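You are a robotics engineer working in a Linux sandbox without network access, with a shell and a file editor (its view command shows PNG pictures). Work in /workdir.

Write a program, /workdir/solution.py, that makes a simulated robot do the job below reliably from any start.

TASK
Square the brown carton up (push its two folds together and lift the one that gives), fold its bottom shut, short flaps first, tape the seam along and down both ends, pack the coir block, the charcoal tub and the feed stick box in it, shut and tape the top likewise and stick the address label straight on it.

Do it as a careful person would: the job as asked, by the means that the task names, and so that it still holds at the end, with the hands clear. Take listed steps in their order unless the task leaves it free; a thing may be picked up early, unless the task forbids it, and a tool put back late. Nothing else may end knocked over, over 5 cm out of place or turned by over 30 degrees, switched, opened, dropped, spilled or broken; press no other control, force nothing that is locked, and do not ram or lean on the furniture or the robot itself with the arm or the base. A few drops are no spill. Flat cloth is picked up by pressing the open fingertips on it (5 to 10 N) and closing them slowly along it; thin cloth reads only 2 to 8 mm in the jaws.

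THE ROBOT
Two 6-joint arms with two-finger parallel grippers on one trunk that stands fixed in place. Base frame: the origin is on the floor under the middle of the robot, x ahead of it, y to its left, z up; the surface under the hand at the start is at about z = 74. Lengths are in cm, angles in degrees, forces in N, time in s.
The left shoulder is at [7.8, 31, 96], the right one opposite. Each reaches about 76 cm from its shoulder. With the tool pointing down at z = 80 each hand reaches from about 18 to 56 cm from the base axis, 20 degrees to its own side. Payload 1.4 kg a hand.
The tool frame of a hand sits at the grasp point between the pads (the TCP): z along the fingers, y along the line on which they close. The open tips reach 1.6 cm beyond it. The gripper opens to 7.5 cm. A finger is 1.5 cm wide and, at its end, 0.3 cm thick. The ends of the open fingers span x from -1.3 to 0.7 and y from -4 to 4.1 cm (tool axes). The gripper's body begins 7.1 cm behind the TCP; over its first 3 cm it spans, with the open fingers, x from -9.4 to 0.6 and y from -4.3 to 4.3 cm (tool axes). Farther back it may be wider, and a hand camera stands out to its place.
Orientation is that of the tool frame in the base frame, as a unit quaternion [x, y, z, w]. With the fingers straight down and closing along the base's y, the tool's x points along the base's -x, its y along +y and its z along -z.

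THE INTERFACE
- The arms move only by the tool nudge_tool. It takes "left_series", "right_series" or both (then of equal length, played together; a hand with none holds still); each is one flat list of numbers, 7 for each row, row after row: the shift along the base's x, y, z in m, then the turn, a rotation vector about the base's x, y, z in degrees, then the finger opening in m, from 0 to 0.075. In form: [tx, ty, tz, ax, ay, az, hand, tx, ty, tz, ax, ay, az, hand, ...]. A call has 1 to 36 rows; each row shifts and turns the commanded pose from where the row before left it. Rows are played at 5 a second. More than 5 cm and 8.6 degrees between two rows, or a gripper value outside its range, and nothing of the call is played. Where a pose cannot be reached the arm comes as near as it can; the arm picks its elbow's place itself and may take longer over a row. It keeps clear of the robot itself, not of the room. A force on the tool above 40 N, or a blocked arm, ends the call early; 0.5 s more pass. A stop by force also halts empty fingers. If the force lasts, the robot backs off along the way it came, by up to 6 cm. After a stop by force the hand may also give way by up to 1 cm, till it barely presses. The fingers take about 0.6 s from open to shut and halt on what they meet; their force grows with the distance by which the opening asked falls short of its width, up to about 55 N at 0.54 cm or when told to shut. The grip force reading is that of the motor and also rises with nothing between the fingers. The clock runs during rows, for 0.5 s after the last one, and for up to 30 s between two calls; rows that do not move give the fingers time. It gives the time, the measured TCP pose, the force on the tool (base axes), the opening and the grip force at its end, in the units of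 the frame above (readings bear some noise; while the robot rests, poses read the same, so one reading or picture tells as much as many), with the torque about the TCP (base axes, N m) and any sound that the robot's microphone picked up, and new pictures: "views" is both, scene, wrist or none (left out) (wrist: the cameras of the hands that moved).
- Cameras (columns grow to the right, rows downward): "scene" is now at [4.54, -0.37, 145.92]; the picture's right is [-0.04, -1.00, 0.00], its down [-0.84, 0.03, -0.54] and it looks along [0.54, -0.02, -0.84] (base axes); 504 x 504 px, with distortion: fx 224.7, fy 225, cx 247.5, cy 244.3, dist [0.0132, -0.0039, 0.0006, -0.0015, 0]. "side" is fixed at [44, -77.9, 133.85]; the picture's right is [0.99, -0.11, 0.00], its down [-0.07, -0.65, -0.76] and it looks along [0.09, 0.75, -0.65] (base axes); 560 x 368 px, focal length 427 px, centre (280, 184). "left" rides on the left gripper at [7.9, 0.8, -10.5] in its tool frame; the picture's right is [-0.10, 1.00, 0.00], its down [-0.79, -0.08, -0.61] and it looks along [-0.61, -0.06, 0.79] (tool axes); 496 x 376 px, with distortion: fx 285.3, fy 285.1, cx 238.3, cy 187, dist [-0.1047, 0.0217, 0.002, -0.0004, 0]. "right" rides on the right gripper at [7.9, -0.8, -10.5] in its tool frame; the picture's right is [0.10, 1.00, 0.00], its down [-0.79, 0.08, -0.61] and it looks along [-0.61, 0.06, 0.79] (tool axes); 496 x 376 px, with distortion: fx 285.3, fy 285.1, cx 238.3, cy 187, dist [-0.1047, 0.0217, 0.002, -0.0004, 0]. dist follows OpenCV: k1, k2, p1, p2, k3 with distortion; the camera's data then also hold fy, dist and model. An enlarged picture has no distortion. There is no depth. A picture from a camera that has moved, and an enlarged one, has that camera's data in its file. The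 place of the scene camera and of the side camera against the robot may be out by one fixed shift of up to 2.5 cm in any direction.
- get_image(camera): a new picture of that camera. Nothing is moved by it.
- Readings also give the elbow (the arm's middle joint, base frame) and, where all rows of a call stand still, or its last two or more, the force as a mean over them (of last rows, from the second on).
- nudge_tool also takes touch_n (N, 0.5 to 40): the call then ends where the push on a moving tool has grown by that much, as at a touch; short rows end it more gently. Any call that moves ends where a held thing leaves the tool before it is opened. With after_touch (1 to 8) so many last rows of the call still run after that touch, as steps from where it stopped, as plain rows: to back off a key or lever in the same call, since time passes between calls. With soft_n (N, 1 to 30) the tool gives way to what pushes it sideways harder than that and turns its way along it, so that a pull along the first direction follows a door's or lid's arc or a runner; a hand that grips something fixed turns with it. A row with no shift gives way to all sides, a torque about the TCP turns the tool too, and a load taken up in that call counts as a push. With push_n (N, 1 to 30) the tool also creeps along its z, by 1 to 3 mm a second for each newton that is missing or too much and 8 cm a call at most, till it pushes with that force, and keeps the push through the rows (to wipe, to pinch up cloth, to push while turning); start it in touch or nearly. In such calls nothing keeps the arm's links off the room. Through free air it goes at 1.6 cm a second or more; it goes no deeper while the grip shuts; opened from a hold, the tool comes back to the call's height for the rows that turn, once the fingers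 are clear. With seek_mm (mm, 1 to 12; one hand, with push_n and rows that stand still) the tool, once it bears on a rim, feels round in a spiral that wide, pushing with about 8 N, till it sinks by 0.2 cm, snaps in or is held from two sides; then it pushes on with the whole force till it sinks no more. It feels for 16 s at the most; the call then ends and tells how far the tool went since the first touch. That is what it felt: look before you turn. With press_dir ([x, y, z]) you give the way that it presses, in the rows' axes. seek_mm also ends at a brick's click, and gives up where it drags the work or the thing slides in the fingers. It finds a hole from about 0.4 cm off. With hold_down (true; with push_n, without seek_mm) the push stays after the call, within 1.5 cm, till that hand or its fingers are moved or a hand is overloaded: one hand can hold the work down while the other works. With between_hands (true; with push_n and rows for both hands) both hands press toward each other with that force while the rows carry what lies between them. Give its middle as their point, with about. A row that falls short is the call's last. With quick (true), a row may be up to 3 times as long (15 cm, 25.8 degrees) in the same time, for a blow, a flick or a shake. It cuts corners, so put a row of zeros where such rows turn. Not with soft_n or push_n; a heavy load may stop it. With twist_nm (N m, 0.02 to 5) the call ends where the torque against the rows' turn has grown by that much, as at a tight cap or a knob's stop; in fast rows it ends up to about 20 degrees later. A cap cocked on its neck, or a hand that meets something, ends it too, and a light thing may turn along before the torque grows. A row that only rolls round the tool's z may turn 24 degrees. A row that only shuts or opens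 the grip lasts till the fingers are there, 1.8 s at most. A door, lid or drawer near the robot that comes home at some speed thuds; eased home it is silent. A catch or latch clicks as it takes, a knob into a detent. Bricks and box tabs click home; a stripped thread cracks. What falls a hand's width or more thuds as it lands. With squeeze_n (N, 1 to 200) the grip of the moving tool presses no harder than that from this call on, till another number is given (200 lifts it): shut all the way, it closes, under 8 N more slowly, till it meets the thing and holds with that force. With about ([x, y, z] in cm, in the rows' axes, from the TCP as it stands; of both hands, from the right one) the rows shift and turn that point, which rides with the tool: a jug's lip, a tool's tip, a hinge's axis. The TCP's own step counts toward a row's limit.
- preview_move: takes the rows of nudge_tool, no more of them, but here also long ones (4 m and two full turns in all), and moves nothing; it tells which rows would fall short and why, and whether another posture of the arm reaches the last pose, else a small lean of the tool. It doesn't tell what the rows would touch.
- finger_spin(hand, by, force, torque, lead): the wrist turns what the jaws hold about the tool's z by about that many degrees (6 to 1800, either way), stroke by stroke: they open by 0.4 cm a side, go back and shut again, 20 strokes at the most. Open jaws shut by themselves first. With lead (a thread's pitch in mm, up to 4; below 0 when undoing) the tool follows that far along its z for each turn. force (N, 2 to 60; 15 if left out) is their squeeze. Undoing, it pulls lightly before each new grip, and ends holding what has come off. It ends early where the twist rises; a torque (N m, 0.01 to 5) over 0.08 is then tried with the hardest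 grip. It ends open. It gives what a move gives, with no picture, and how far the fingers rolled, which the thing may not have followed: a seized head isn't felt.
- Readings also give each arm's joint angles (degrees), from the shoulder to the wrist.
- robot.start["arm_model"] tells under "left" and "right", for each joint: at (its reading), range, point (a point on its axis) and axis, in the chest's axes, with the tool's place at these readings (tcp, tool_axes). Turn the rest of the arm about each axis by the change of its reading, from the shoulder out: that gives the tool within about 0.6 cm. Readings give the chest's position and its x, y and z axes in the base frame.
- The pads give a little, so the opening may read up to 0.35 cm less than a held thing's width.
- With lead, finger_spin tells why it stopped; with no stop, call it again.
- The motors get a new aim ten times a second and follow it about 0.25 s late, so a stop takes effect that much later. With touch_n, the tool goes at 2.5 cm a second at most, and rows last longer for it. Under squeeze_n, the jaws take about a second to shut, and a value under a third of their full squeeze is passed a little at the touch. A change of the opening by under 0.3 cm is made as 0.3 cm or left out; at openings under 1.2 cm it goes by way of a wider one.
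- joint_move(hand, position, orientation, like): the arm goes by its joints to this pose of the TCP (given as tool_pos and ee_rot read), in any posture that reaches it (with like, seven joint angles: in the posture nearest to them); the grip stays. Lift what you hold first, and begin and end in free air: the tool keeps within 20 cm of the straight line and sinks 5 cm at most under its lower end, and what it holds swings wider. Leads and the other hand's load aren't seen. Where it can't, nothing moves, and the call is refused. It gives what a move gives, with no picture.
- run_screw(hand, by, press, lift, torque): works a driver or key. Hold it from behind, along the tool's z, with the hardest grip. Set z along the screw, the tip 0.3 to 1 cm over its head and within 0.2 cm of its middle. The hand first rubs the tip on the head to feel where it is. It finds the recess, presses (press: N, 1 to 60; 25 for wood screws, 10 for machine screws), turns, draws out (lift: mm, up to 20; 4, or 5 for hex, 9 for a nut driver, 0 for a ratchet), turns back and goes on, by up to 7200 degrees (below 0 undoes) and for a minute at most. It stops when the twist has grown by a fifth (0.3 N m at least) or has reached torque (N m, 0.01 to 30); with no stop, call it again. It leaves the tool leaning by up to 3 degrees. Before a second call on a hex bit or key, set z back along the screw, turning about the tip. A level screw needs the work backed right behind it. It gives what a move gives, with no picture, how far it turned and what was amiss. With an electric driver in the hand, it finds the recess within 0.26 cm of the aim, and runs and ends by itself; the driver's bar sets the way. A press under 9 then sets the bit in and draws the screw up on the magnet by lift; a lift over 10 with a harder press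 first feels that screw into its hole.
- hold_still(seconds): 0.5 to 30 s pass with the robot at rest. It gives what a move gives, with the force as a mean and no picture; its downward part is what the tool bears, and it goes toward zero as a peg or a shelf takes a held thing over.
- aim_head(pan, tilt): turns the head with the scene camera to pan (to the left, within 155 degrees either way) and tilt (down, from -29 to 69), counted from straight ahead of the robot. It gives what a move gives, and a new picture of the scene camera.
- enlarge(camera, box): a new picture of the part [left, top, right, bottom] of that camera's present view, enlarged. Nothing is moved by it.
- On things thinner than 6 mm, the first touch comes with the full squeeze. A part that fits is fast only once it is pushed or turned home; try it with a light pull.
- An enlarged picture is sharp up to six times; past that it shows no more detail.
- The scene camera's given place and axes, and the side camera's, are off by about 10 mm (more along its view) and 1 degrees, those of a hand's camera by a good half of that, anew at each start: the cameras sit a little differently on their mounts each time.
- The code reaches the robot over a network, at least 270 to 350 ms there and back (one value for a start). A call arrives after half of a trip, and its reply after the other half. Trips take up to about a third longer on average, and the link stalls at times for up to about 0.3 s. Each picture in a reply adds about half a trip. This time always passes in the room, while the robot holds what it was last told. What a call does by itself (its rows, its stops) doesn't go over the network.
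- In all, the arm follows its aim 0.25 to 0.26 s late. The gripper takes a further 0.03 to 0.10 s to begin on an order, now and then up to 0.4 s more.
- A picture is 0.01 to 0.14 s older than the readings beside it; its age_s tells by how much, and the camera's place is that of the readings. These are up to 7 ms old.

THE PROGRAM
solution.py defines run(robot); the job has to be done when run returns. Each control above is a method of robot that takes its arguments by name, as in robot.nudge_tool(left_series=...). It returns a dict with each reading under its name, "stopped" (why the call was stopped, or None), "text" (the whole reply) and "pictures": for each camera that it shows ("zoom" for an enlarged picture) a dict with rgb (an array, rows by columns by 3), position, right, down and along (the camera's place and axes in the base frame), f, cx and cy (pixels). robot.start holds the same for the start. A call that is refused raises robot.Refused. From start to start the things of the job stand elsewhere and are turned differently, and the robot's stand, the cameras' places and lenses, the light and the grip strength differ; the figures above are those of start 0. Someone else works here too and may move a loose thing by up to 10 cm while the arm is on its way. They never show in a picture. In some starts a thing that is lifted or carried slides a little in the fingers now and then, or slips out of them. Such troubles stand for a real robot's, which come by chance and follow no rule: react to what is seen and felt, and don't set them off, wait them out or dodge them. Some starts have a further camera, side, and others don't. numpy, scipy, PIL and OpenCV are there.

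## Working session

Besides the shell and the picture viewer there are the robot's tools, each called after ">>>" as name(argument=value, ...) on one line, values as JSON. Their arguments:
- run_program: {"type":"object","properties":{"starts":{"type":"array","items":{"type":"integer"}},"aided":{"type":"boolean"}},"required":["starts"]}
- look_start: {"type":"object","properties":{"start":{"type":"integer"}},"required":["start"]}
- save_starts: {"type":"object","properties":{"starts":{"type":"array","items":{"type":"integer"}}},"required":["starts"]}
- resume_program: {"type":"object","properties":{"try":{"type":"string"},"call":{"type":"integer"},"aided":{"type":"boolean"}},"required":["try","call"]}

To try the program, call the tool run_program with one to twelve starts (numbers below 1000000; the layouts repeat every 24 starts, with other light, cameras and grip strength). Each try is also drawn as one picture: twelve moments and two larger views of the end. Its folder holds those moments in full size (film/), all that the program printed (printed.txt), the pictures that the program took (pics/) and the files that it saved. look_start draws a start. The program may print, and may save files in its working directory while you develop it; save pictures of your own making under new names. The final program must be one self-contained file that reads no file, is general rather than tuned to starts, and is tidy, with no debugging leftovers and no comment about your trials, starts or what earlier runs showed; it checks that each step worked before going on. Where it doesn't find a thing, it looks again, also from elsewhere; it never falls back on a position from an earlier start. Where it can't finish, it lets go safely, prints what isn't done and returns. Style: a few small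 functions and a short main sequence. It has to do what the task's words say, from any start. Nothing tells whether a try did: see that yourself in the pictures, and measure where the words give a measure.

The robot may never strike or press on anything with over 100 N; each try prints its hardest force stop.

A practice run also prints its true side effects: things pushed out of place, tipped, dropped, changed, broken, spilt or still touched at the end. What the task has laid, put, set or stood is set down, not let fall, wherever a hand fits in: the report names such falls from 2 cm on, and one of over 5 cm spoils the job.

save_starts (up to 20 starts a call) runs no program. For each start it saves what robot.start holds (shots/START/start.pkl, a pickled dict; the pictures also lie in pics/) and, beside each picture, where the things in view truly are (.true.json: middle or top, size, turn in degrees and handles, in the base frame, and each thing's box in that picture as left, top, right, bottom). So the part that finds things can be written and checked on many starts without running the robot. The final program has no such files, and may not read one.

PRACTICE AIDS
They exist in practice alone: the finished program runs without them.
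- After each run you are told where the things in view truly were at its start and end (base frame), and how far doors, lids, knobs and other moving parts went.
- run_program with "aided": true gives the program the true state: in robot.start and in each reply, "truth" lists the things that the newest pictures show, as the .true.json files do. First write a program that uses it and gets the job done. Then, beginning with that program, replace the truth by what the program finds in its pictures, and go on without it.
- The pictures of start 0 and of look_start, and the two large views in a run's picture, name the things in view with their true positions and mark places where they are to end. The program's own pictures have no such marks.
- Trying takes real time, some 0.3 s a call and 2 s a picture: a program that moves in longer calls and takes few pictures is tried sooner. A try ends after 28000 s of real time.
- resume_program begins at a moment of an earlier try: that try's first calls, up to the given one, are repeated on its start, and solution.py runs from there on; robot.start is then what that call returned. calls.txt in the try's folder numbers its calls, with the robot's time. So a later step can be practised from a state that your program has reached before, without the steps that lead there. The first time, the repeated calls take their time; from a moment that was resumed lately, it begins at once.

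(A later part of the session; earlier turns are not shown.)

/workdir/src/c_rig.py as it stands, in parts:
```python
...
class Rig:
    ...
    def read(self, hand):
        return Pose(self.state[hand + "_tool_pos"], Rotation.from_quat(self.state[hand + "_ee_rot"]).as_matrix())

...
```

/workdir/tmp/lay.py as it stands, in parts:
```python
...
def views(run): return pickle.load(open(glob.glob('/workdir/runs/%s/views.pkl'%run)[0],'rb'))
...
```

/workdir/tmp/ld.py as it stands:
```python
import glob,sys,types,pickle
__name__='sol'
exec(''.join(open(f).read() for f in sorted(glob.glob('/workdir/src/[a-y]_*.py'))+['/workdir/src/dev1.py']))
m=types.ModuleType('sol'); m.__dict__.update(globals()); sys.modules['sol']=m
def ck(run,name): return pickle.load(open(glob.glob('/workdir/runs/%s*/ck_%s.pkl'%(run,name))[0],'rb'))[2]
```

```bash
cd /workdir; cat src/l_pack.py src/m_label.py src/y_main.py src/dev1.py tmp/e.py src/harness.py; cat m
```

```text
# ---------------------------------------------------------------- packing

# The hand only just fits into the carton, and the short flaps need room to be overbent.
# Per thing: the grasp's offset and tilt; where along the carton it goes in and ends; its place across.
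PACKING = {COIR: (2.5, 15, 0, 0, 0.6), FEED: (-2.8, 20, 5.5, 6.6, -1.7), TUB: (0, 11, 2.6, 0.9, -1.6)}
FLOOR, RIM = 0.75, 17.8


def good_grip(name, along, tilt, lean=0):
    """The tool pose on one of the goods, its camera towards the thing's x and raised by the tilt."""
    return Pose((along, 0, SIZES[name][2] - 0.3), rot(X, lean) @ tool_axes(vec(sin(tilt), 0, -cos(tilt)), X))


def good_balls(name):
    radius = SIZES[name].min() / 2
    return np.array([(*(SIZES[name] / 2 - radius) * (x, y, z) + Z * SIZES[name][2] / 2, radius + 0.3)
                     for x in (-1, 0, 1) for y in (-1, 1) for z in (-1, 1)])


def like_poses(name, pose):
    return [pose @ Pose(axes=rot(Z, yaw)) for yaw in range(0, 360, 15 if name == TUB else 180)]


def opening(name):
    return SIZES[name][1] + 2


def grasp_rooms(job, hand, name, pose):
    boxes = job.space.boxes([name])
    yield job.space.room(hand, pose, boxes, opening(name), touch=(pose.pos - Z * 2, 3.2))
    yield job.space.room(hand, pose + Z * 6, boxes, opening(name))


def take_good(job, hand, name, pose, grip):
    job.park(other_hand(hand))
    pick_up(job, hand, name, pose, grip, good_balls(name), SIZES[name][1], opening(name), 16)


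def let_go(job, hand, width):
    job.rig.set_grip(hand, width, squeeze_n=200)
    job.release(hand)


def set_down(job, hand, place):
    name, grip = job.held[hand]
    job.space.travel(hand, place @ grip + Z * 6, speed=3)
    job.rig.move({hand: place @ grip + Z * (0.1 + 2 * abs(grip.axes[2, 1]))}, speed=0.8, rest=1)
    let_go(job, hand, opening(name))
    job.put(name, place)
    job.rig.move({hand: place @ grip + Z * 6}, speed=1.5)
    job.park(hand)
    locate(job, name)


def near_places(job, name):
    """Free places on the table where the right hand could take one of the goods as packing needs."""
    grip, boxes = good_grip(name, *PACKING[name][:2]), job.space.boxes([name, "table"])
    leftmost = max((home @ box @ (CUBE * half))[:, 1].max() for thing, home in job.homes.items()
                   for box, half in KINDS[thing].boxes)
    rated = []
    for x, y, yaw in product(np.arange(job.edge + 4, 54, 2), range(12, -16, -2), range(0, 360, 20)):
        place = level(x, y, yaw)
        balls = carried(place, good_balls(name))
        room = min(2.2, boxes.gaps(balls).min() - 0.5, (balls[:, 0] - balls[:, 3]).min() - job.edge, leftmost - balls[:, 1].max())
        if room > 0.6 and job.rig.arms["right"].joints(place @ grip)[1] > 3:
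            rated.append((min(room, *grasp_rooms(job, "right", name, place @ grip)), place))
    best = max([1.0] + [room for room, _ in rated])
    return [place for room, place in rated if room > best - 0.4]


def bring_near(job, name):
    """Sets one of the goods down where the right hand can take it as packing needs."""
    space, free = job.space, near_places(job, name)
    grasps = [(hand, pose, good_grip(name, 0, tilt, lean), abs(tilt + 10) / 60 + abs(lean) / 25)
              for hand, pose, tilt, lean in product(SIDE, like_poses(name, job.places[name]), range(-55, 11, 8), range(-20, 21, 10))]
    grasps = [(*o[:3], o[3] - min(1.5, *grasp_rooms(job, o[0], name, o[1] @ o[2]))) for o in grasps
              if all(room > 0.3 for room in grasp_rooms(job, o[0], name, o[1] @ o[2]))]
    places = [end for place in free[::1 + len(free) // 30] for end in like_poses(name, place)[::2 if name == TUB else 1]]
    (hand, pose, grip, _), place = space.best(
        product(sorted(grasps, key=lambda o: o[3])[:40], places), lambda o: grasp_rooms(job, o[0][0], name, o[1] @ o[0][2]),
        "bring the %s near" % name, lambda o: o[0][3] + norm(o[1].pos - o[0][1].pos) / 60, 1.5)
    take_good(job, hand, name, pose, grip)
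    set_down(job, hand, place)


def lean_inside(across, more=0):
    """Leans the hand so that its wrist motor keeps clear of the far flap."""
    return rot(Y, -3.5 * (across + 2.7) - more)


def way_in(carton, name, side, slant):
    """The thing's poses from above the flaps down to its place; side is the end that the hand's camera faces."""
    _, _, entry, end, across = PACKING[name]
    floor, (_, width, height) = level(*carton.stance()[:3]), SIZES[name]
    stops = [(entry, 0, RIM + 2, slant), (entry, 0, RIM - height, slant / 2), (entry, 0, RIM - height - 5, 0),
             (entry, across, FLOOR + 4.5, 0), (entry, across, FLOOR + 0.9, 0), (end, across, FLOOR + 0.6, 0),
             (end, across, FLOOR, 0)]
    return [floor @ placed(vec(a, s * side, z + height + abs(lean_inside(a, more)[0, 2]) * width / 2),
                           lean_inside(a, more) @ rot(Z, 90 * side), Z * height) for s, a, z, more in stops]


def push_aside(job, side):
    """The shut fingers, still inside the carton, push the coir block against the far wall."""
    floor = level(*job.carton.stance()[:3])
    axes = rot(Z, 90 * side) @ good_grip(COIR, 0, 7).axes
    at = lambda across, height: floor @ Pose((across, 1.2 * side, FLOOR + height), lean_inside(across) @ axes)
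    job.rig.move({"right": at(0, 6.5)}, speed=1.5)
    job.rig.set_grip("right", SHUT)
    job.rig.feel("right", [at(-3.6, 6.5), at(-3.6, 3), at(1.8, 3)], 1, 15)
    job.rig.move({"right": [job.rig.pose("right").towards(at(-3.6, 3), 0.25) + Z / 2, at(0, 6.5)]}, speed=1)


def pack(job, name, side):
    rig, space, grip = job.rig, job.space, good_grip(name, *PACKING[name][:2])
    rooms = lambda pose: grasp_rooms(job, "right", name, pose @ grip)
    locate(job, name)
    if max(min(rooms(pose)) for pose in like_poses(name, job.places[name])) < 1:
        bring_near(job, name)
    pose = space.best(like_poses(name, job.places[name]), rooms, "take the " + name)
    take_good(job, "right", name, pose, grip)
    width, boxes = SIZES[name][1] + 0.9, space.boxes()
    slant = space.best(range(0, 41, 6), lambda slant: (space.room("right", pose @ grip, boxes, width)
                                                       for pose in way_in(job.carton, name, side, slant)[:2]),
                       "pack the " + name, lambda slant: slant / 40, 1.2, -0.2)
    way = [pose @ grip for pose in way_in(job.carton, name, side, slant)]
    space.travel("right", way[0], speed=3, rest=1)
    confirm_carton(job)
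    if not rig.feel("right", way[1:], 1, 15) and rig.pose("right").pos[2] > way[-1].pos[2] + 1.5:
        raise Failed("the %s did not go down into the carton" % name)
    let_go(job, "right", width)
    rig.move({"right": way[-1] + Z * 2.5}, speed=1.5)
    if name == COIR:
        push_aside(job, side)
    rig.move({"right": way[2::-1]}, speed=1.5)
    see_carton(job)


# ---------------------------------------------------------------- the address label
# The label's frame has x along it, away from the end that sticks out of the feeder.

def label_grip(pitch, side, skew):
    """The tool pose that pinches the label's near end by its faces."""
    return placed(X * (1.5 - LABEL_HALF[0]), rot(Z, skew) @ tool_axes(vec(cos(pitch), 0, -sin(pitch)), Y * side), Z * TIP[2])


def way_down(job, side, skew):
    """The hand's poses that let the label's drooping end down on the top first, then the rest."""
    seam = seam_frame(job.carton, TOP)
    axes = seam.axes @ rot(Z, -90) @ label_grip(20, side, skew).axes
    return [placed(seam @ vec(0, along, height), axes, Z * TIP[2])
            for along, height in ((5.7, 8), (5.7, 5.3), (6.5, 4), (7.2, 2.5), (7.5, 0.9))]


def take_label(job):
    """The left hand draws the label off its feeder; gives the side and skew of its grip."""
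    locate(job, LABEL)
    rig, space, boxes = job.rig, job.space, job.space.boxes()
    pose = lambda o: job.places[LABEL] @ label_grip(*o)
    away = lambda o: pose(o) - job.places[LABEL].axes[:, 0] * 10 + Z * 6

    def rooms(o):
        yield space.room("left", pose(o), boxes, 3, touch=(pose(o) @ TIP, 5))
        yield min(space.room("left", at, boxes, 3) for at in (drawn_back(pose(o), 5), away(o)))
        yield min(space.room("left", at, boxes, SHUT, touch=(at @ TIP, 5)) for at in way_down(job, *o[1:]))
    choice = space.best(product(range(0, 46, 5), (1, -1), range(-30, 31, 10)), rooms, "take the label",
                        lambda o: abs(o[0] - 10) / 30 + abs(o[2]) / 30)
    space.travel("left", drawn_back(pose(choice), 5), width=3, rest=2)
    confirm(job, "left", LABEL)
    rig.move({"left": [drawn_back(pose(choice), 4), pose(choice)]}, speed=1, rest=2)
    rig.set_grip("left", SHUT)
    rig.move({"left": away(choice)}, speed=0.6, rest=1)
    droop = np.array([(4.5 * k - 3, y, -0.7 * k * k, 1) for k in (0, 1, 2) for y in (-3, 3)])
    space.loads["left"] = carried(label_grip(*choice).inverse(), droop)
    return choice[1:]


def stick_label(job):
    """Lays the label along the seam; the right fingertips hold it while the left ones slip out, then press it on."""
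    rig, space, seam = job.rig, job.space, seam_frame(job.carton, TOP)
    way = way_down(job, *take_label(job))
    space.travel("left", way[0], speed=3, rest=2)
    job.release("left")
    rig.move({"left": way[1:]}, speed=0.6, rest=1)
    at = lambda axes, across, along: touching(seam @ vec(across, along, 0), axes, Z)
    boxes, left = space.boxes(), space.other("right")

    def rooms(axes):
        for across, along, other in ((0, 1, left), (-2.6, -1, None), (2.6, -1, None), (-2.6, 9, None), (2.6, 9, None)):
            pose = at(axes, across, along)
            yield space.room("right", pose, boxes, SHUT, other, (pose @ TIP, 6))
    axes = space.best(tool_turns(36, 12), rooms, "press the label on", lambda axes: 4 + 4 * axes[2, 2])
    space.travel("right", at(axes, 0, 1) + Z * 2, width=SHUT)
    lower = Z * (rig.touch("right", -Z, 3.5).pos - at(axes, 0, 1).pos)[2]
    pressed = lambda across, along: job.press("right", at(axes, across, along) + lower, -Z * 9)
    rig.move({"right": pressed(0, 1)}, speed=0.6, rest=1)
    rig.set_grip("left", 1.2)
    rig.move({"left": [way[-1] + seam.axes @ vec(0, 5, 1.2), way[-1] + seam.axes @ vec(0, 9, 4)]}, speed=0.6)
    job.park("left")
    dabs = [at(axes, 0, 1) + Z * 1.8]
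    for along, across in product((3.8, 6.3, 8.7, 1.3, -1.1), (0, -2.9, 2.9)):
        dabs += [at(axes, across, along) + Z * 1.8, pressed(across, along), pressed(across, along), at(axes, across, along) + Z * 1.8]
    rig.move({"right": dabs + [dabs[-1] + Z * 2]}, speed=1.2)
    job.park()


# ---------------------------------------------------------------- the job

def back_off(job):
    """After a step has failed: frees the hands, sets down what they hold and looks at the carton again."""
    rig = job.rig
    for hand in SIDE:
        if hand in job.held and rig.set_grip(hand, SHUT, rest=3) < 1:
            name, grip = job.held[hand]
            lost = rig.pose(hand) @ grip.inverse()
            job.put(name, level(*lost.pos[:2], bearing(lost.axes[:, 0])))
            let_go(job, hand, 3)
        elif hand not in job.held and 0.12 < rig.width(hand) < 7:
            let_go(job, hand, min(OPEN, rig.width(hand) + 1.5))
        job.space.withdraw(hand)
    for hand, (name, _) in list(job.held.items()):
        leave_gun(job, job.places[GUN]) if name == GUN else set_down(job, hand, job.places[name])
    job.park()
    if job.carton and job.seen.angle < 12 and job.carton.angle < 12:
        see_flat(job)
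    elif job.carton:
        see_carton(job)


def attempt(job, step, *arguments):
    for left in (2, 1, 0):
        try:
            return step(job, *arguments)
        except Failed as trouble:
            print("Trouble: %s." % trouble)
            back_off(job)
            if not left:
                raise


STEPS = [("find the things", get_to_know),
         ("lay the tape gun ready", lay_gun_ready),
         ("square the carton up", square_up),
         ("stand it bottom up", turn_to, 90),
         ("fold the bottom's short flaps", fold_short_flaps, BOTTOM),
         ("fold the bottom's long flaps", fold_long_flaps, BOTTOM),
         ("tape the bottom", tape_seam, BOTTOM),
         ("turn the carton upright", turn_to, 270),
         ("pack the coir block", pack, COIR, 1),
         ("pack the feed stick box", pack, FEED, -1),
         ("pack the charcoal tub", pack, TUB, 1),
         ("fold the top's short flaps", fold_short_flaps, TOP),
         ("fold the top's long flaps", fold_long_flaps, TOP),
         ("tape the top", tape_seam, TOP),
         ("put the tape gun back", put_gun_back),
         ("stick the label on", stick_label)]
import time, sys as _sys
np.set_printoptions(precision=2, suppress=True, linewidth=200)
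DRY=False; VIEWS=[]; TAG=['']; LOG=[]; TRACE=[]; JOB=[None]
def log(*a): s=' '.join(str(x) for x in a); LOG.append(s); TRACE.append(s)
def tdict(r): return {t['name']:t for t in r.get('truth') or []}
def flat_truth(T):
    b=T['brown carton back wall']; yaw=bearing(-np.array(b['axis'])); c=np.array(b['centre'])+15*heading(yaw+90); return level(c[0],c[1],yaw)
TN={COIR:COIR,FEED:FEED,TUB:TUB,GUN:'green tape gun',LABEL:LABEL}
def thing_truth(n,t):
    x=t[TN[n]]; return level(*x['centre'][:2],x['yaw']+90*(n==LABEL),KINDS[n].z)
def box(c,h): return np.array([np.array(c)+vec(a,b,0)*h for a in(-1,1) for b in(-1,1)])
def ortho(view,origin,ex,ey,x0,x1,y0,y1,k=30,grid=True):
    xs=np.arange(x0,x1,1/k); ys=np.arange(y1,y0,-1/k); P=origin+xs[None,:,None]*ex+ys[:,None,None]*ey
    px=view.pixels(P).astype(np.float32); im=cv2.remap(view.rgb,px[...,0],px[...,1],cv2.INTER_CUBIC).copy()
    if grid:
        for x in range(int(np.ceil(x0)),int(x1)+1):
            for y in range(int(np.ceil(y0)),int(y1)+1): cv2.circle(im,(int((x-x0)*k),int((y1-y)*k)),2 if x%5==0 and y%5==0 else 1,(255,0,0) if x and y else (0,255,0),-1)
    return im
Pose.__repr__=lambda p:'P(%.1f,%.1f,%.1f;%.0f)'%(*p.pos,bearing(p.axes[:,0]))
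def caller(skip=('move','feel','pinch','let_go','set_grip','touch','travel','park','_dbg','<lambda>','clamp','roll_along','_v2','zoom','look','_view')):
    f=_sys._getframe(2); via=''
    while f.f_code.co_name in skip: via=f.f_code.co_name[:4]+'.'; f=f.f_back
    return '%s:%d %s'%(f.f_code.co_name,f.f_lineno,via)
def fit_carton(t,prior):
    c=prior.changed(); obs={}
    for n,x in t.items():
        if n.startswith('brown carton') and 'now' in x:
            w=n.split()[2:]
            if w[1]=='wall':
                c.angle=180-x['now'] if w[0]=='back' else x['now']; obs[w[0]]=x['centre']
            else:
                k=(w[0],BOTTOM if w[1]=='bottom' else TOP); c.flaps[k]=x['now']; obs[k]=x['centre']
    if 'brown carton' in t: obs['front']=t['brown carton']['centre']
    c.err=9; c.obs=set(obs)
    if len(obs)<3: return c
    P=c.changed(pose=Pose()).panels(); a=np.array([P[k][0].pos for k in obs]); b=np.array(list(obs.values()))
    R=Rotation.align_vectors(b-b.mean(0),a-a.mean(0))[0].as_matrix(); c.pose=Pose(b.mean(0)-R@a.mean(0),R); c.err=abs(c.pose@a-b).max(); return c
def cstr(c):
    return 'C%s roll %.0f z %.1f ang %.0f '%(c.stance().round(1),np.degrees(c.pose.axes[2,1]),c.corners()[:,2].min()-TABLE,c.angle)+' '.join('%s%s=%.0f'%(k[0][0],'bt'[k[1]>0],a) for k,a in sorted(c.flaps.items(),key=lambda i:i[0][::-1]) if abs(a)>1.5 and k in getattr(c,'obs',[k]))
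_play=Rig._play
def _dbg(s,series,options):
    who=caller(); stop=_play(s,series,options); st=s.state; o='  #%d t%.0f %s'%(s.robot.n,st['t'],who)
    for h in series:
        p=s.pose(h); o+=' %s tip%s lag%s F%s w%.2f'%(h[0].upper(),(p@TIP).round(1),(p@TIP-s.aim(h)@TIP).round(1),s.force(h).round(0),s.width(h))
    o+=''.join(' ['+l[:60]+']' for l in st['text'].split('\n') if 'heard' in l)
    t=tdict(st)
    if t and getattr(JOB[0],'carton',None):
        c=fit_carton(t,JOB[0].carton)
        if c.err<9: o+='\n         '+cstr(c)
        for h,(n,g) in JOB[0].held.items():
            if TN[n] in t: o+=' | %s in hand %s'%(n[:4],((s.pose(h)@g.inverse()).inverse()@t[TN[n]]['centre']).round(1))
    TRACE.append(o)
    if (stop or 'out of reach' in st['text']) and 'touc' not in who:
        log('  !! #%d %s'%(s.robot.n,who),[l[:170] for l in st['text'].split('\n') if 'reach' in l or l.startswith('stopped')])
    return stop
Rig._play=_dbg
def why(S,h,pose,boxes,width,other=None):
    q,m=S.rig.arms[h].joints(pose); b=S.balls(h,pose,width,q); g=boxes.gaps(b)
    return 'q%s m%.0f box%.1f@%d stand%.1f'%(q.round(0),m,g.min(),g.argmin(),S.stand.gaps(b[:-2]).min())+('' if other is None else ' other%.1f'%ball_gap(b,other))
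_best=Space.best
def _fmt(o): return ' '.join(str((x[:,2].round(1),x[:,0].round(1)) if getattr(x,'shape',0)==(3,3) else _fmt(x) if isinstance(x,tuple) else round(float(x),2) if isinstance(x,(float,np.floating)) else x) for x in (o if isinstance(o,tuple) else [o]))
def _best2(options,rooms,what,*a,**k):
    options=list(options); t0=time.process_time()
    try:
        o=_best(options,rooms,what,*a,**k)
        log('   >',what,_fmt(o),'room %.1f'%min(rooms(o)),'%.0fs'%(time.process_time()-t0)); return o
    except Failed:
        R=sorted([(-min(r),i,r) for i in range(0,len(options),1+len(options)//400) for r in [list(rooms(options[i]))]])
        for _,i,r in R[:2]: log('   no',what,_fmt(options[i]),np.array(r))
        if not R: log('   no options',what)
        raise
Space.best=staticmethod(_best2)
_v=Rig._view
def _v2(s,camera,reply,name):
    v=_v(s,camera,reply,name); v.truth=tdict(reply); v.tag=TAG[0]+' '+caller(); v.call=s.robot.n; job=JOB[0]
    v.prior=getattr(job,'carton',None); v.places=dict(job.places); v.held=dict(job.held); v.hands={h:s.pose(h) for h in SIDE}
    v.balls=np.vstack([job.space.balls(h,s.pose(h)) for h in SIDE]); VIEWS.append(v); return v
Rig._view=_v2
def sidezoom(rig,centre,half):
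    r=rig.robot
    if 'side' not in r.start['pictures']: return {}
    v=View(r.start['pictures']['side']); p=v.pixels(centre); k=half*v.focal[0]/norm(centre-v.camera.pos); kx=k*560/368
    return tdict(r.enlarge(camera='side',box=[float(max(0,p[0]-kx)),float(max(0,p[1]-k)),float(min(560,p[0]+kx)),float(min(368,p[1]+k))]))
_put=Job.put
def _put2(job,n,pose):
    _put(job,n,pose); t=VIEWS[-1].truth if VIEWS else {}; who=caller(())
    if TN[n] in t and who.split(':')[0] in('locate','confirm','look_round'):
        T=thing_truth(n,t); log('    %s %s %s err %s %.0f'%(who,n[:6],pose,(pose.pos-T.pos)[:2].round(1),wrap(bearing(pose.axes[:,0])-bearing(T.axes[:,0]),180)*(n!=TUB)))
Job.put=_put2
_la=look_again
def look_again(job,view,kind,before):
    p=_la(job,view,kind,before)
    if p is None or kind is FLAT: log('    again',before,p)
    return p
def true_carton(job,v):
    t=dict(v.truth)
    if t and len([n for n in t if n.startswith('brown carton')])<7: t.update(sidezoom(job.rig,job.carton.middle(),20))
    v.true=fit_carton(t,job.carton); return v.true
def cdiff(c,t):
    if t.err>1: return 'no truth'
    fl=[k for k in c.flaps if k in t.obs and abs(c.flaps[k]-t.flaps[k])>3]
    return 'err %s ang %+.0f '%((c.stance()-t.stance()).round(1),c.angle-t.angle)+' '.join('%s%s %.0f/%.0f'%(k[0][0],'bt'[k[1]>0],c.flaps[k],t.flaps[k]) for k in fl)
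_cl=carton_likenesses; _LK=[]
def carton_likenesses(job,radius):
    _LK.append(_cl(job,radius)); return _LK[-1]
_see=see_carton
def see_carton(job,shut=None):
    _LK.clear()
    try: _see(job,shut)
    finally:
        if _LK:
            f=_LK[-1][1]; f.view.fit=job.carton
            log('    saw',cstr(job.carton),'q%.2f'%f.quality(job.carton),'SEARCHED'*(len(_LK)>2),cdiff(job.carton,true_carton(job,f.view)))
_cc=confirm_carton
def confirm_carton(job):
    try: _cc(job)
    finally:
        c=_LK[-1][0]; k=climb(c.score,job.carton,3,.3); g=c.score(k)-c.score(job.carton); c.view.true=fit_carton(c.view.truth,job.carton)
        if g>10: log('    confirm gain %.0f off %.1f q%.2f'%(g,k.pose.gap(job.carton.pose)[0],c.quality(job.carton)),cdiff(job.carton,c.view.true))

def held_for(job,hand,s):
    if DRY: return
    if s: job.rig.robot.hold_still(seconds=s)
    log('    held',s,'w%.2f F%.0f'%(job.rig.width(hand),job.rig.state[hand+'_gripper_force']),cstr(true_carton(job,job.rig.zoom(around_point(job.carton.middle(),21)))))
_ob=overbend
def overbend(job,flap):
    if flap==('left',BOTTOM) and job.carton.flaps[flap]<70:
        _ob(job,flap,146,0); _ob(job,flap,146,20)
    _ob(job,flap,163,20*(flap[1]==TOP))
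_cf=confirm
def confirm(job,hand,name):
    if name==LABEL or job.rig.pose(hand).pos[2]>TABLE+8.3+2*(name==TUB)-2*(name in(GUN,FEED)): return _cf(job,hand,name)
    try: return _cf(job,hand,name)
    except Failed: log('    SECOND CONFIRM FAILED',name)

import pickle as _pk, traceback as _tb, types as _ty
class _Count:
    def __init__(s,robot,n,start): s._r=robot; s.n=n; s.start=start; s.Refused=robot.Refused
    def __getattr__(s,name):
        def call(**kw):
            s.n+=1; return getattr(s._r,name)(**kw)
        return call
def _reg():
    m=_ty.ModuleType('sol'); _sys.modules['sol']=m
    for k,v in list(globals().items()):
        if isinstance(v,type) and v.__module__ in(__name__,'builtins','sol') and k[0].isupper() and k!='Rotation':
            try: v.__module__='sol'; setattr(m,k,v)
            except TypeError: pass
def run(robot):
    _reg(); t0=time.time()
    if _RESUME:
        n,start,job=_pk.load(open(_RESUME,'rb')); r=_Count(robot,n,start); job.rig.robot=r; job.rig.state=robot.start if 'left_tool_pos' in robot.start else job.rig.state
    else:
        r=_Count(robot,0,robot.start); job=Job(r)
    JOB[0]=job; end='ok'; k=-1
    globals()['print']=log
    try:
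        for k in range(_FIRST,_LAST+1):
            what,step,*args=STEPS[k]; TAG[0]=str(k)
            if _ONCE: globals()[step.__name__](job,*args)
            else: attempt(job,globals()[step.__name__],*args)
            job.rig.robot=None; _pk.dump((r.n,r.start,job),open('ck_%d.pkl'%k,'wb')); job.rig.robot=r
            log('-- %d %s done, call %d, t %.0f, real %.0f'%(k,what,r.n,job.rig.state['t'],time.time()-t0))
        if 'extra' in globals(): extra(job)
    except Exception as e:
        end='FAILED %r'%e; log(_tb.format_exc()[-700:])
    del globals()['print']
    if not DRY: _pk.dump(VIEWS,open('views.pkl','wb'))
    open('log.txt','w').write('\n'.join(LOG)+'\n'); open('trace.txt','w').write('\n'.join(TRACE)+'\n')
    print('step',k,end,'troubles',sum(l.startswith('Trouble') for l in LOG),'real %.0f'%(time.time()-t0))
#!/usr/bin/env python3
"""m FIRST-LAST [RUN] [+once] : builds solution.py = src/[a-y]_*.py + dev1 + tmp/e.py + harness; with RUN resumes from its ck_(FIRST-1)"""
import sys,glob,os,pickle,pickletools
os.chdir('/workdir'); fl=[x for x in sys.argv[1:] if x[0]=='+']; a=[x for x in sys.argv[1:] if x[0]!='+']
src=''.join(open(f).read() for f in sorted(glob.glob('src/[a-y]_*.py'))+['src/dev1.py','tmp/e.py'])
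res=None; first,last=map(int,a[0].split('-'))
if len(a)>1:
    runs=[r for r in sorted(glob.glob('/workdir/runs/'+(a[1] if '_' in a[1] else a[1]+'*'))) if os.path.exists(r+'/ck_%d.pkl'%(first-1))]
    res=runs[-1]+'/ck_%d.pkl'%(first-1)
    n=next(arg for op,arg,_ in pickletools.genops(open(res,'rb')) if op.name.startswith('BININT'))
    print('resume',os.path.basename(runs[-1]),'call',n)
open('solution.py','w').write(src+'\n_FIRST,_LAST=%d,%d\n_RESUME=%r\n_ONCE=%r\n'%(first,last,res,'+once' in fl)+open('src/harness.py').read())
compile(open('solution.py').read(),'solution.py','exec')
```

```bash
cd /workdir; cat tmp/lg.sh; cat tmp/tr.sh; ls runs | tail -12; W=230 tmp/tr.sh 074_start11 267 296
```

```text
#!/bin/bash
# lg.sh RUN_startN [fromstep] : concise log
f=/workdir/runs/$1/log.txt; a=${2:-0}
if [ $a -gt 0 ]; then sed -n "/^-- $((a-1)) /,\$p" $f | grep . > /tmp/lg.txt || cp $f /tmp/lg.txt; else cp $f /tmp/lg.txt; fi
grep -v '^   > \|look_round\|^  File\|^ *[~^]\+$\|Traceback' /tmp/lg.txt | sed 's/roll -\?0 z -\?0.0 //; s/the force on the tool changed by as much.*/touch/' | cut -c1-${W:-175}
#!/bin/bash
# tr.sh RUN_startN firstcall lastcall
awk -v a=$2 -v b=$3 '/^  #/{n=substr($1,2)+0} n>=a&&n<=b' /workdir/runs/$1/trace.txt | sed 's/roll -\?0 z -\?0.0 //; s/  */ /g; s/\[ /[/g' | awk '/^ C\[/{printf " ||%s",$0;next}{printf "\n%s",$0}' | cut -c1-${W:-235}; echo
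073_start5
073_start6
073_start7
074_start10
074_start11
074_start12
074_start13
074_start14
074_start15
074_start8
074_start9
075_start14

 #268 t916 walk:1602 trav. L tip[33.3 -16.7 89.9] lag[0.1 -0. -0. ] F[1. -3. -1.] w0.00 || C[45.2 -25.1 39.2 90. ] roll 0 z -0.1 ang 87 bb=90 fb=90 lb=96 rb=91
 #269 t921 walk:1602 trav. R tip[50.7 -38.6 89.7] lag[0.1 0. -0.2] F[-3. 2. 0.] w0.00 || C[45.2 -25.1 39.2 90. ] roll 0 z -0.1 ang 87 bb=90 fb=90 lb=96 rb=91
 #271 t925 walk:1604 clam. L tip[34.9 -18.7 90.1] lag[0.1 -0.1 0.2] F[-2. 3. 3.] w0.00 R tip[49.2 -36.6 89.7] lag[0.2 0.1 -0.2] F[2. -3. -1.] w0.00 || C[45.2 -25.1 39.2 90. ] roll 0 z -0.1 ang 87 bb=90 fb=90 lb=96 rb=91
 #272 t927 walk:1605 clam. L tip[34.9 -19. 90.3] lag[-0.2 0.7 -1.9] F[-8. 8. -0.] w0.00 R tip[49.2 -36.1 89.6] lag[1.7 -1.5 -0.4] F[10. -12. 1.] w0.00 || C[45.2 -25. 40.2 89.9] roll 0 z -0.1 ang 87 bb=90 fb=90 lb=96 rb=91
 #273 t933 walk:1606 clam. L tip[36.9 -15.7 94.2] lag[-0.5 0.2 -1.5] F[-9. 14. 4.] w0.00 R tip[47.1 -35.1 92.8] lag[2.8 -2.7 -1.1] F[2. -9. 0.] w0.00 || C[42.5 -25. 29.3 134.8] roll 3 z -0.0 ang 87 bb=90 fb=90 lb=95 rb=91 bt=7
 #274 t937 walk:1607 clam. L tip[46.9 -10.7 85.9] lag[-0.3 0.3 -1.3] F[-6. 8. 1.] w0.00 R tip[57.1 -30.5 85.9] lag[1.9 -1.7 -0.1] F[-1. -6. 1.] w0.00 || C[49. -22.6 30.6 180.3] roll 0 z 0.1 ang 87 bb=90 fb=90 lb=94 rb=91
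 #275 t939 walk:1608 clam. L tip[47. -10.3 85.7] lag[0. -0.1 -0.1] F[1. -1. 1.] w0.00 R tip[57.1 -31.2 85.7] lag[0.4 -0.2 -0.1] F[1. 1. 0.] w0.00 || C[48.9 -22.5 30. 180. ] ang 87 bb=90 fb=90 lb=94 rb=91
 #276 t941 walk:1609 clam. L tip[46.1 -7.9 85.5] lag[0.2 -0. -0.3] F[1. -1. -1.] w0.00 R tip[58. -33.2 85.8] lag[0.2 0.1 -0. ] F[-7. 3. 0.] w0.00 || C[48.9 -22.5 30. 180. ] ang 87 bb=90 fb=90 lb=94 rb=91
 #278 t950 see_carton:1325 park. L tip[23.8 41.6 97.4] lag[0.2 0. -0.3] F[3. 1. 2.] w0.00 || C[48.9 -22.5 30. 180. ] ang 87 bb=90 fb=90 lb=94
 #279 t957 see_carton:1325 park. R tip[20.2 -56.1 98.3] lag[0.1 -0.1 -0.1] F[-2. 3. -2.] w0.00 || C[48.8 -22.4 30.4 179.7] roll -2 z -0.4 ang 91 
 saw C[49.1 -22.6 29.8 180. ] ang 88 bb=90 fb=90 lb=90 rb=90 q0.92 err [0.3 -0.1 -0.3 0.2] ang +0 
 > clamp the carton (array([0.2, -0.9, -0.4]), array([1. , 0.2, 0.1])) room 2.0 0s
 > clamp the carton (array([0.8, 0.5, -0.2]), array([-0.4, 0.9, 0.3])) room 1.5 0s
 #282 t968 walk:1602 trav. L tip[39.2 -11.9 83.5] lag[0. -0.1 -0.1] F[-0. 0. 2.] w0.00 || C[48.9 -22.5 30. 180. ] ang 87 bb=90 fb=90 lb=94
 #283 t973 walk:1602 trav. R tip[53.2 -36.2 83.7] lag[0. 0.1 0. ] F[-4. 4. 2.] w0.00 || C[48.9 -22.5 30. 180. ] ang 87 bb=90 fb=90 lb=94
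 #285 t976 walk:1604 clam. L tip[40.5 -14. 83.5] lag[0.1 0. -0.1] F[-1. 4. 0.] w0.00 R tip[52.1 -34.1 83.4] lag[0.2 -0. -0.2] F[2. -5. -1.] w0.00 || C[48.9 -22.5 29.9 180.1] ang 87 bb=90 fb=90 lb=94
 #286 t978 walk:1605 clam. L tip[40.6 -14.2 83.7] lag[0.3 2.3 -2.8] F[-7. 12. -1.] w0.00 R tip[52.2 -33.5 83.2] lag[1.1 -1.2 -0.6] F[7. -9. 0.] w0.00 || C[48.6 -22.5 31.3 180.1] roll 1 z 0.1 ang 87 bb=90 fb=90 lb=94
 #287 t985 walk:1606 clam. L tip[32.4 -17.7 86.9] lag[-1.1 1.6 -3.4] F[-7. 10. 2.] w0.00 R tip[44.1 -36.8 86.1] lag[1.9 -1.8 -1.5] F[4. -8. 1.] w0.00 || C[41.8 -25. 33.2 180. ] roll 0 z 0.1 ang 87 bb=90 fb=90 lb=94
 #288 t988 walk:1607 clam. L tip[38.3 -14.1 82.6] lag[-0.6 1.1 -2.2] F[-4. 7. 1.] w0.00 R tip[49.8 -33.6 82.2] lag[1.1 -1.2 -0.9] F[-2. -3. 2.] w0.00 || C[47.7 -21.5 31.6 180.1] roll 1 z 0.0 ang 87 bb=90 fb=90 lb=94
 #289 t990 walk:1608 clam. L tip[38.4 -13.9 82.3] lag[0.1 -0. -0.2] F[-0. 0. -0.] w0.00 R tip[50. -34. 82.4] lag[0.2 -0.1 -0.2] F[4. -2. -1.] w0.00 || C[47.7 -21.5 31.7 180.1] ang 87 bb=90 fb=90 lb=94
 #290 t992 walk:1609 clam. L tip[37.2 -11.9 82.2] lag[0.2 -0.2 -0.3] F[2. -3. -1.] w0.00 R tip[51.3 -36. 82.5] lag[0.2 0.1 -0. ] F[-8. 5. 1.] w0.00 || C[47.7 -21.5 31.7 180.1] ang 87 bb=90 fb=90 lb=94
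 #292 t1000 see_carton:1325 park. L tip[23.9 41.5 97.7] lag[0.3 -0.1 -0. ] F[3. 2. 1.] w0.00 || C[47.7 -21.5 31.7 180.1] ang 87 bb=90 fb=90 lb=94
 #293 t1004 see_carton:1325 park. R tip[20.3 -56.1 98.3] lag[0.1 -0. -0.1] F[-1. 4. -3.] w0.00 || C[47.8 -21.6 31.4 180.2] roll 1 z -0.1 ang 85 
 saw C[47.9 -21.6 31.2 180. ] ang 88 bb=90 fb=90 lb=90 rb=90 q0.93 SEARCHED err [0.2 -0. -0.6 -0.1] ang +0 
 > clamp the carton (array([0.2, -0.9, -0.4]), array([1. , 0.2, 0.1])) room 2.0 0s
 > clamp the carton (array([0.8, 0.5, -0.2]), array([-0.4, 0.9, 0.3])) room 1.5 0s
```

```bash
cd /workdir; cat tmp/snd.py; python tmp/snd.py 074_start9 074_start12 074_start13 074_start14 074_start15 074_start11; grep -n "tape_first_end" runs/074_start13/trace.txt | head -20 | cut -c1-60
```

```text
import re,sys
for r in sys.argv[1:]:
    L=open('/workdir/runs/%s/trace.txt'%r).read().split('\n'); o=''; last=''
    for a in L:
        m=re.search('(tape_first|tape_last|cut_tape)',a)
        if m and a.startswith('  #'):
            k=m.group(1)
            if k!=last: o+=('\n%s '%r if k=='tape_first' else ' | ')
            last=k; h=re.search(r'heard: ([^\]]*)',a); o+=(''.join(x.strip()[0].upper() if x.strip()[0]=='s' else x.strip()[0] for x in h.group(1).split(',')) if h else '.')+' '
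    print(o[1:])
074_start9 r . . r . rrr  | rrrr . r . . rr  | S . 
074_start9 r . . r r rrr  | rrrr . r . . r  | S . 
074_start12 r r . . r rrrr  | rrrr r . . . r  | S . 
074_start12 rSrSr r . . r . rrrr  | rrrr r . . r  | S . 
074_start13 r . . . . Srrr  | rrrrr . . r . . r  | S . 
074_start13 r . . . . rrr  | rrrr . r . . . r  | S . 
074_start14 r . . . r . rrr  | rrrr . r . . . .  | S . 
074_start14 r . . . r Srr  | rrrrr . r . . rr  | S . 
074_start15 r . . . r rrrr  | rrrr . r . . r  | S . 
074_start15 rSr . . . r . rr  | rrrr . r . . rr  | S . 
074_start11 r . . . r . rrr  | rrrr . r . . .  | S . 
403:  #249 t816 tape_first_end:1882 roll. R tip[ 54.5 -40.2 
405:  #250 t817 tape_first_end:1885 roll. R tip[ 54.5 -40.3 
407:  #251 t819 tape_first_end:1885 roll. R tip[ 54.5 -40.3 
409:  #252 t820 tape_first_end:1885 roll. R tip[ 54.5 -40.3 
411:  #253 t822 tape_first_end:1885 roll. R tip[ 53.7 -39.2 
413:  #254 t828 tape_first_end:1888 roll. R tip[ 45.  -22.7 
758:  #467 t1557 tape_first_end:1882 roll. R tip[ 53.9 -41.6
760:  #468 t1559 tape_first_end:1885 roll. R tip[ 53.9 -41.7
762:  #469 t1560 tape_first_end:1885 roll. R tip[ 53.9 -41.6
764:  #470 t1562 tape_first_end:1885 roll. R tip[ 53.9 -41.6
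766:  #471 t1563 tape_first_end:1885 roll. R tip[ 53.1 -40.7
768:  #472 t1570 tape_first_end:1888 roll. R tip[ 43.8 -24.3
```

```bash
cd /workdir; W=200 tmp/tr.sh 074_start13 246 268 | cut -c1-190; python - <<'E'
exec(open('tmp/ld.py').read())
V=views('074_start13')
t=[v for v in V if 'green tape gun' in v.truth][-1].truth
print(list(t)); print(t['green tape gun'])
E
```

```text
 #246 t805 hold_flaps:1927 trav. L tip[37.7 -13.6 98.8] lag[0.1 -0. 0. ] F[-5. 7. -4.] w7.50 || C[41.9 -20.8 28.7 90.1] roll 0 z -0.1 ang 87 bb=49 fb=48 lb=97 rb=91 | tape in hand [0.3 0.2 3
 #247 t811 hold_flaps:1928 move. L tip[36.8 -12.5 90.6] lag[2.2 -3.2 3.2] F[-2. 2. 25.] w7.42 || C[41.9 -20.7 28.7 90. ] roll -0 z -0.1 ang 87 bb=90 fb=90 lb=97 rb=91 | tape in hand [0.3 0.2
 saw C[41.6 -21. 28.4 90. ] ang 88 bb=90 fb=90 lb=96 rb=94 q0.90 err [-0.3 -0.3 -0.3 -0. ] ang +0 
 #249 t816 tape_first_end:1882 roll. R tip[54.5 -40.2 105. ] lag[1.2 -1.7 -0.5] F[2. -4. -6.] w2.17 [heard: rip] || C[41.9 -20.7 28.7 90. ] roll -0 z -0.1 ang 87 bb=90 fb=90 lb=97 rb=91 | ta
 #250 t817 tape_first_end:1885 roll. R tip[54.5 -40.3 105.7] lag[0.9 -1.4 -0.6] F[1. -2. -6.] w2.17 || C[41.9 -20.7 28.7 90. ] roll -0 z -0.1 ang 87 bb=90 fb=90 lb=97 rb=91 | tape in hand [0
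 #251 t819 tape_first_end:1885 roll. R tip[54.5 -40.3 106.4] lag[0.9 -1.4 -0.7] F[3. -3. -5.] w2.17 || C[41.9 -20.7 28.7 90. ] roll -0 z -0.1 ang 87 bb=90 fb=90 lb=97 rb=91 | tape in hand [0
 #252 t820 tape_first_end:1885 roll. R tip[54.5 -40.3 107.1] lag[0.9 -1.4 -0.7] F[2. -4. -5.] w2.17 || C[41.9 -20.7 28.7 90. ] roll -0 z -0.1 ang 87 bb=90 fb=90 lb=97 rb=91 | tape in hand [0
 #253 t822 tape_first_end:1885 roll. R tip[53.7 -39.2 107.8] lag[0.2 -0.3 -0.7] F[0. -0. -4.] w2.17 || C[41.9 -20.7 28.7 90. ] roll -0 z -0.1 ang 87 bb=90 fb=90 lb=97 rb=91 | tape in hand [0
 #254 t828 tape_first_end:1888 roll. R tip[45. -22.7 111.9] lag[1. 0.1 2.9] F[2. -2. 9.] w2.17 [heard: snap, rip, rip, rip] || C[41.9 -20.7 28.6 90. ] roll -0 z -0.1 ang 87 bb=90 fb=90 lb=97
 #255 t831 lift_off:1949 move. L tip[37.7 -13.6 95.2] lag[0.1 -0. -0. ] F[-1. 2. -2.] w7.50 || C[42. -20.7 28.7 90. ] roll 0 z -0.1 ang 87 bb=90 fb=90 lb=97 rb=92 | tape in hand [0.2 0.2 3.3
 > hold the carton (array([-0.2, -0.7, -0.7]), array([-0.2, -0.6, 0.7])) 7 room 1.1 0s
 #256 t833 hold_carton:1943 trav. L tip[36.8 -12.6 97.5] lag[0.1 -0.1 -0.1] F[1. -1. -1.] w7.50 || C[41.9 -20.7 28.7 90.2] roll 0 z -0.1 ang 87 bb=90 fb=90 lb=97 rb=92 | tape in hand [0.2 0.
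 #257 t840 hold_carton:1943 trav. L tip[43.4 -12.2 97.3] lag[0.2 -0. 0.1] F[6. -2. 1.] w0.00 || C[41.9 -20.7 28.6 89.9] roll 0 z -0.1 ang 87 bb=90 fb=90 lb=97 rb=92 | tape in hand [0.2 0.2 3
 #258 t845 hold_carton:1944 move. L tip[43. -11.3 91.9] lag[0.2 -2.2 4.1] F[-0. 2. 17.] w0.00 || C[41.8 -20.8 28.7 89.9] roll 0 z -0.1 ang 87 bb=90 fb=90 lb=97 rb=92 | tape in hand [0.2 0.2 
 #259 t852 tape_last_end:1895 roll. R tip[34. -3.1 108.5] lag[-0. -0.4 0.1] F[0. -2. 2.] w2.17 [heard: rip, rip, rip, rip, rip] || C[41.8 -20.8 28.7 89.8] roll 0 z -0.1 ang 87 bb=90 fb=90 lb
 #260 t854 tape_last_end:1898 roll. R tip[33.7 -2.4 108.4] lag[0. -0.4 -0. ] F[-1. -3. 1.] w2.17 || C[41.8 -20.8 28.7 89.8] roll 0 z -0.1 ang 87 bb=90 fb=90 lb=97 rb=92 | tape in hand [0.5 0
 #261 t855 tape_last_end:1898 roll. R tip[33.4 -1.7 108.5] lag[0. -0.3 0.1] F[0. -3. 1.] w2.17 || C[41.8 -20.8 28.7 89.8] roll 0 z -0.1 ang 87 bb=90 fb=90 lb=97 rb=92 | tape in hand [0.5 0.2
 #262 t856 tape_last_end:1898 roll. R tip[33. -1.1 108.4] lag[0. -0.3 -0.1] F[1. -2. 0.] w2.17 [heard: rip] || C[41.8 -20.8 28.7 89.8] roll 0 z -0.1 ang 87 bb=90 fb=90 lb=97 rb=92 | tape in 
 #263 t858 tape_last_end:1898 roll. R tip[32.6 -0.4 108.5] lag[-0. -0.2 0. ] F[-0. -1. -0.] w2.17 || C[41.8 -20.8 28.7 89.8] roll 0 z -0.1 ang 87 bb=90 fb=90 lb=97 rb=92 | tape in hand [0.6 
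 #264 t860 tape_last_end:1898 roll. R tip[32.1 0.7 107.9] lag[-0.2 0.3 -0.6] F[0. -0. -3.] w2.17 || C[41.8 -20.8 28.7 89.8] roll 0 z -0.1 ang 87 bb=90 fb=90 lb=97 rb=92 | tape in hand [0.5 0
 #265 t863 tape_last_end:1901 roll. R tip[32.2 0.8 102.5] lag[-0.7 1.9 -0.2] F[-2. 5. -2.] w2.17 [heard: rip] || C[41.8 -20.8 28.6 89.9] roll 0 z -0.1 ang 87 bb=90 fb=90 lb=97 rb=92 | tape i
 #266 t865 cut_tape:1909 roll. R tip[33.6 -1.5 104.4] lag[-0.7 2.1 -0.1] F[-3. 5. -5.] w2.17 [heard: snap] || C[41.8 -20.8 28.7 89.9] roll 0 z -0.1 ang 87 bb=90 fb=90 lb=97 rb=92 | tape in h
 #267 t868 cut_tape:1912 roll. R tip[31.4 1.9 112.3] lag[-0.4 0.4 -1. ] F[-0. -2. -5.] w2.17 || C[41.8 -20.8 28.8 89.9] roll 0 z -0.1 ang 87 bb=90 fb=90 lb=97 rb=92 | tape in hand [0.5 -0.1 
 #268 t871 lift_off:1949 move. L tip[43.4 -12.2 97.7] lag[0.2 0. -0.1] F[-8. 2. -2.] w0.00 || C[41.8 -20.8 28.7 89.9] roll 0 z -0.1 ang 87 bb=90 fb=90 lb=97 rb=92 | tape in hand [0.5 -0. 3.3
Traceback (most recent call last):
  File "<stdin>", line 2, in <module>
NameError: name 'views' is not defined. Did you mean: 'View'?
```

```bash
cd /workdir; cat tmp/tv.py; cat tmp/ld.py; cat tmp/lay.py; python tmp/tv.py 074_start13 074_start14; python -c "
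from PIL import Image; print(Image.open('/workdir/tmp/a.png').size)"
```

```text
exec(open('/workdir/tmp/lay.py').read())
ims=[]
for r in sys.argv[1:]:
    V=views(r)
    for st in('6','13'):
        W=[v for v in V if v.tag.startswith(st+' carton_lik')]
        if W:
            v=W[-1]; c=v.prior; p=v.pixels(c.middle()+Z*3); k=int(15*v.focal[0]/norm(c.middle()-v.camera.pos))
            im=cv2.resize(cv2.getRectSubPix(v.rgb,(2*k,2*k),tuple(p)),(320,320),interpolation=cv2.INTER_CUBIC); cv2.putText(im,r[9:]+' '+st,(3,20),0,.7,(0,255,0),2); ims.append(im)
mont(ims,4,1)
import glob,sys,types,pickle
__name__='sol'
exec(''.join(open(f).read() for f in sorted(glob.glob('/workdir/src/[a-y]_*.py'))+['/workdir/src/dev1.py']))
m=types.ModuleType('sol'); m.__dict__.update(globals()); sys.modules['sol']=m
def ck(run,name): return pickle.load(open(glob.glob('/workdir/runs/%s*/ck_%s.pkl'%(run,name))[0],'rb'))[2]
exec(open('/workdir/tmp/ld.py').read())
import json
def truth(s):
    t={}
    for f in glob.glob(f'/workdir/shots/{s}/pics/*.true.json'):
        d=json.load(open(f)); d=d if isinstance(d,list) else d.get('things',d)
        for x in d: t[x['name']]=x
    return t
def start(s): return pickle.load(open(f'/workdir/shots/{s}/start.pkl','rb'))
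def views(run): return pickle.load(open(glob.glob('/workdir/runs/%s/views.pkl'%run)[0],'rb'))
def dset(s): return views('07[01]_start%d'%s)
def tagged(V,tag): return [v for v in V if v.tag==tag]
def mont(ims,cols,scale=1,out='/workdir/tmp/a.png'):
    ims=[cv2.resize(i if i.ndim==3 else cv2.cvtColor(i,cv2.COLOR_GRAY2RGB),None,fx=scale,fy=scale,interpolation=cv2.INTER_AREA) for i in ims]
    h=max(i.shape[0] for i in ims); w=max(i.shape[1] for i in ims); o=np.zeros((h*-(-len(ims)//cols),w*cols,3),np.uint8)
    for k,i in enumerate(ims): o[k//cols*h:k//cols*h+i.shape[0],k%cols*w:k%cols*w+i.shape[1]]=i
    cv2.imwrite(out,o[...,::-1])
(1280, 320)
```

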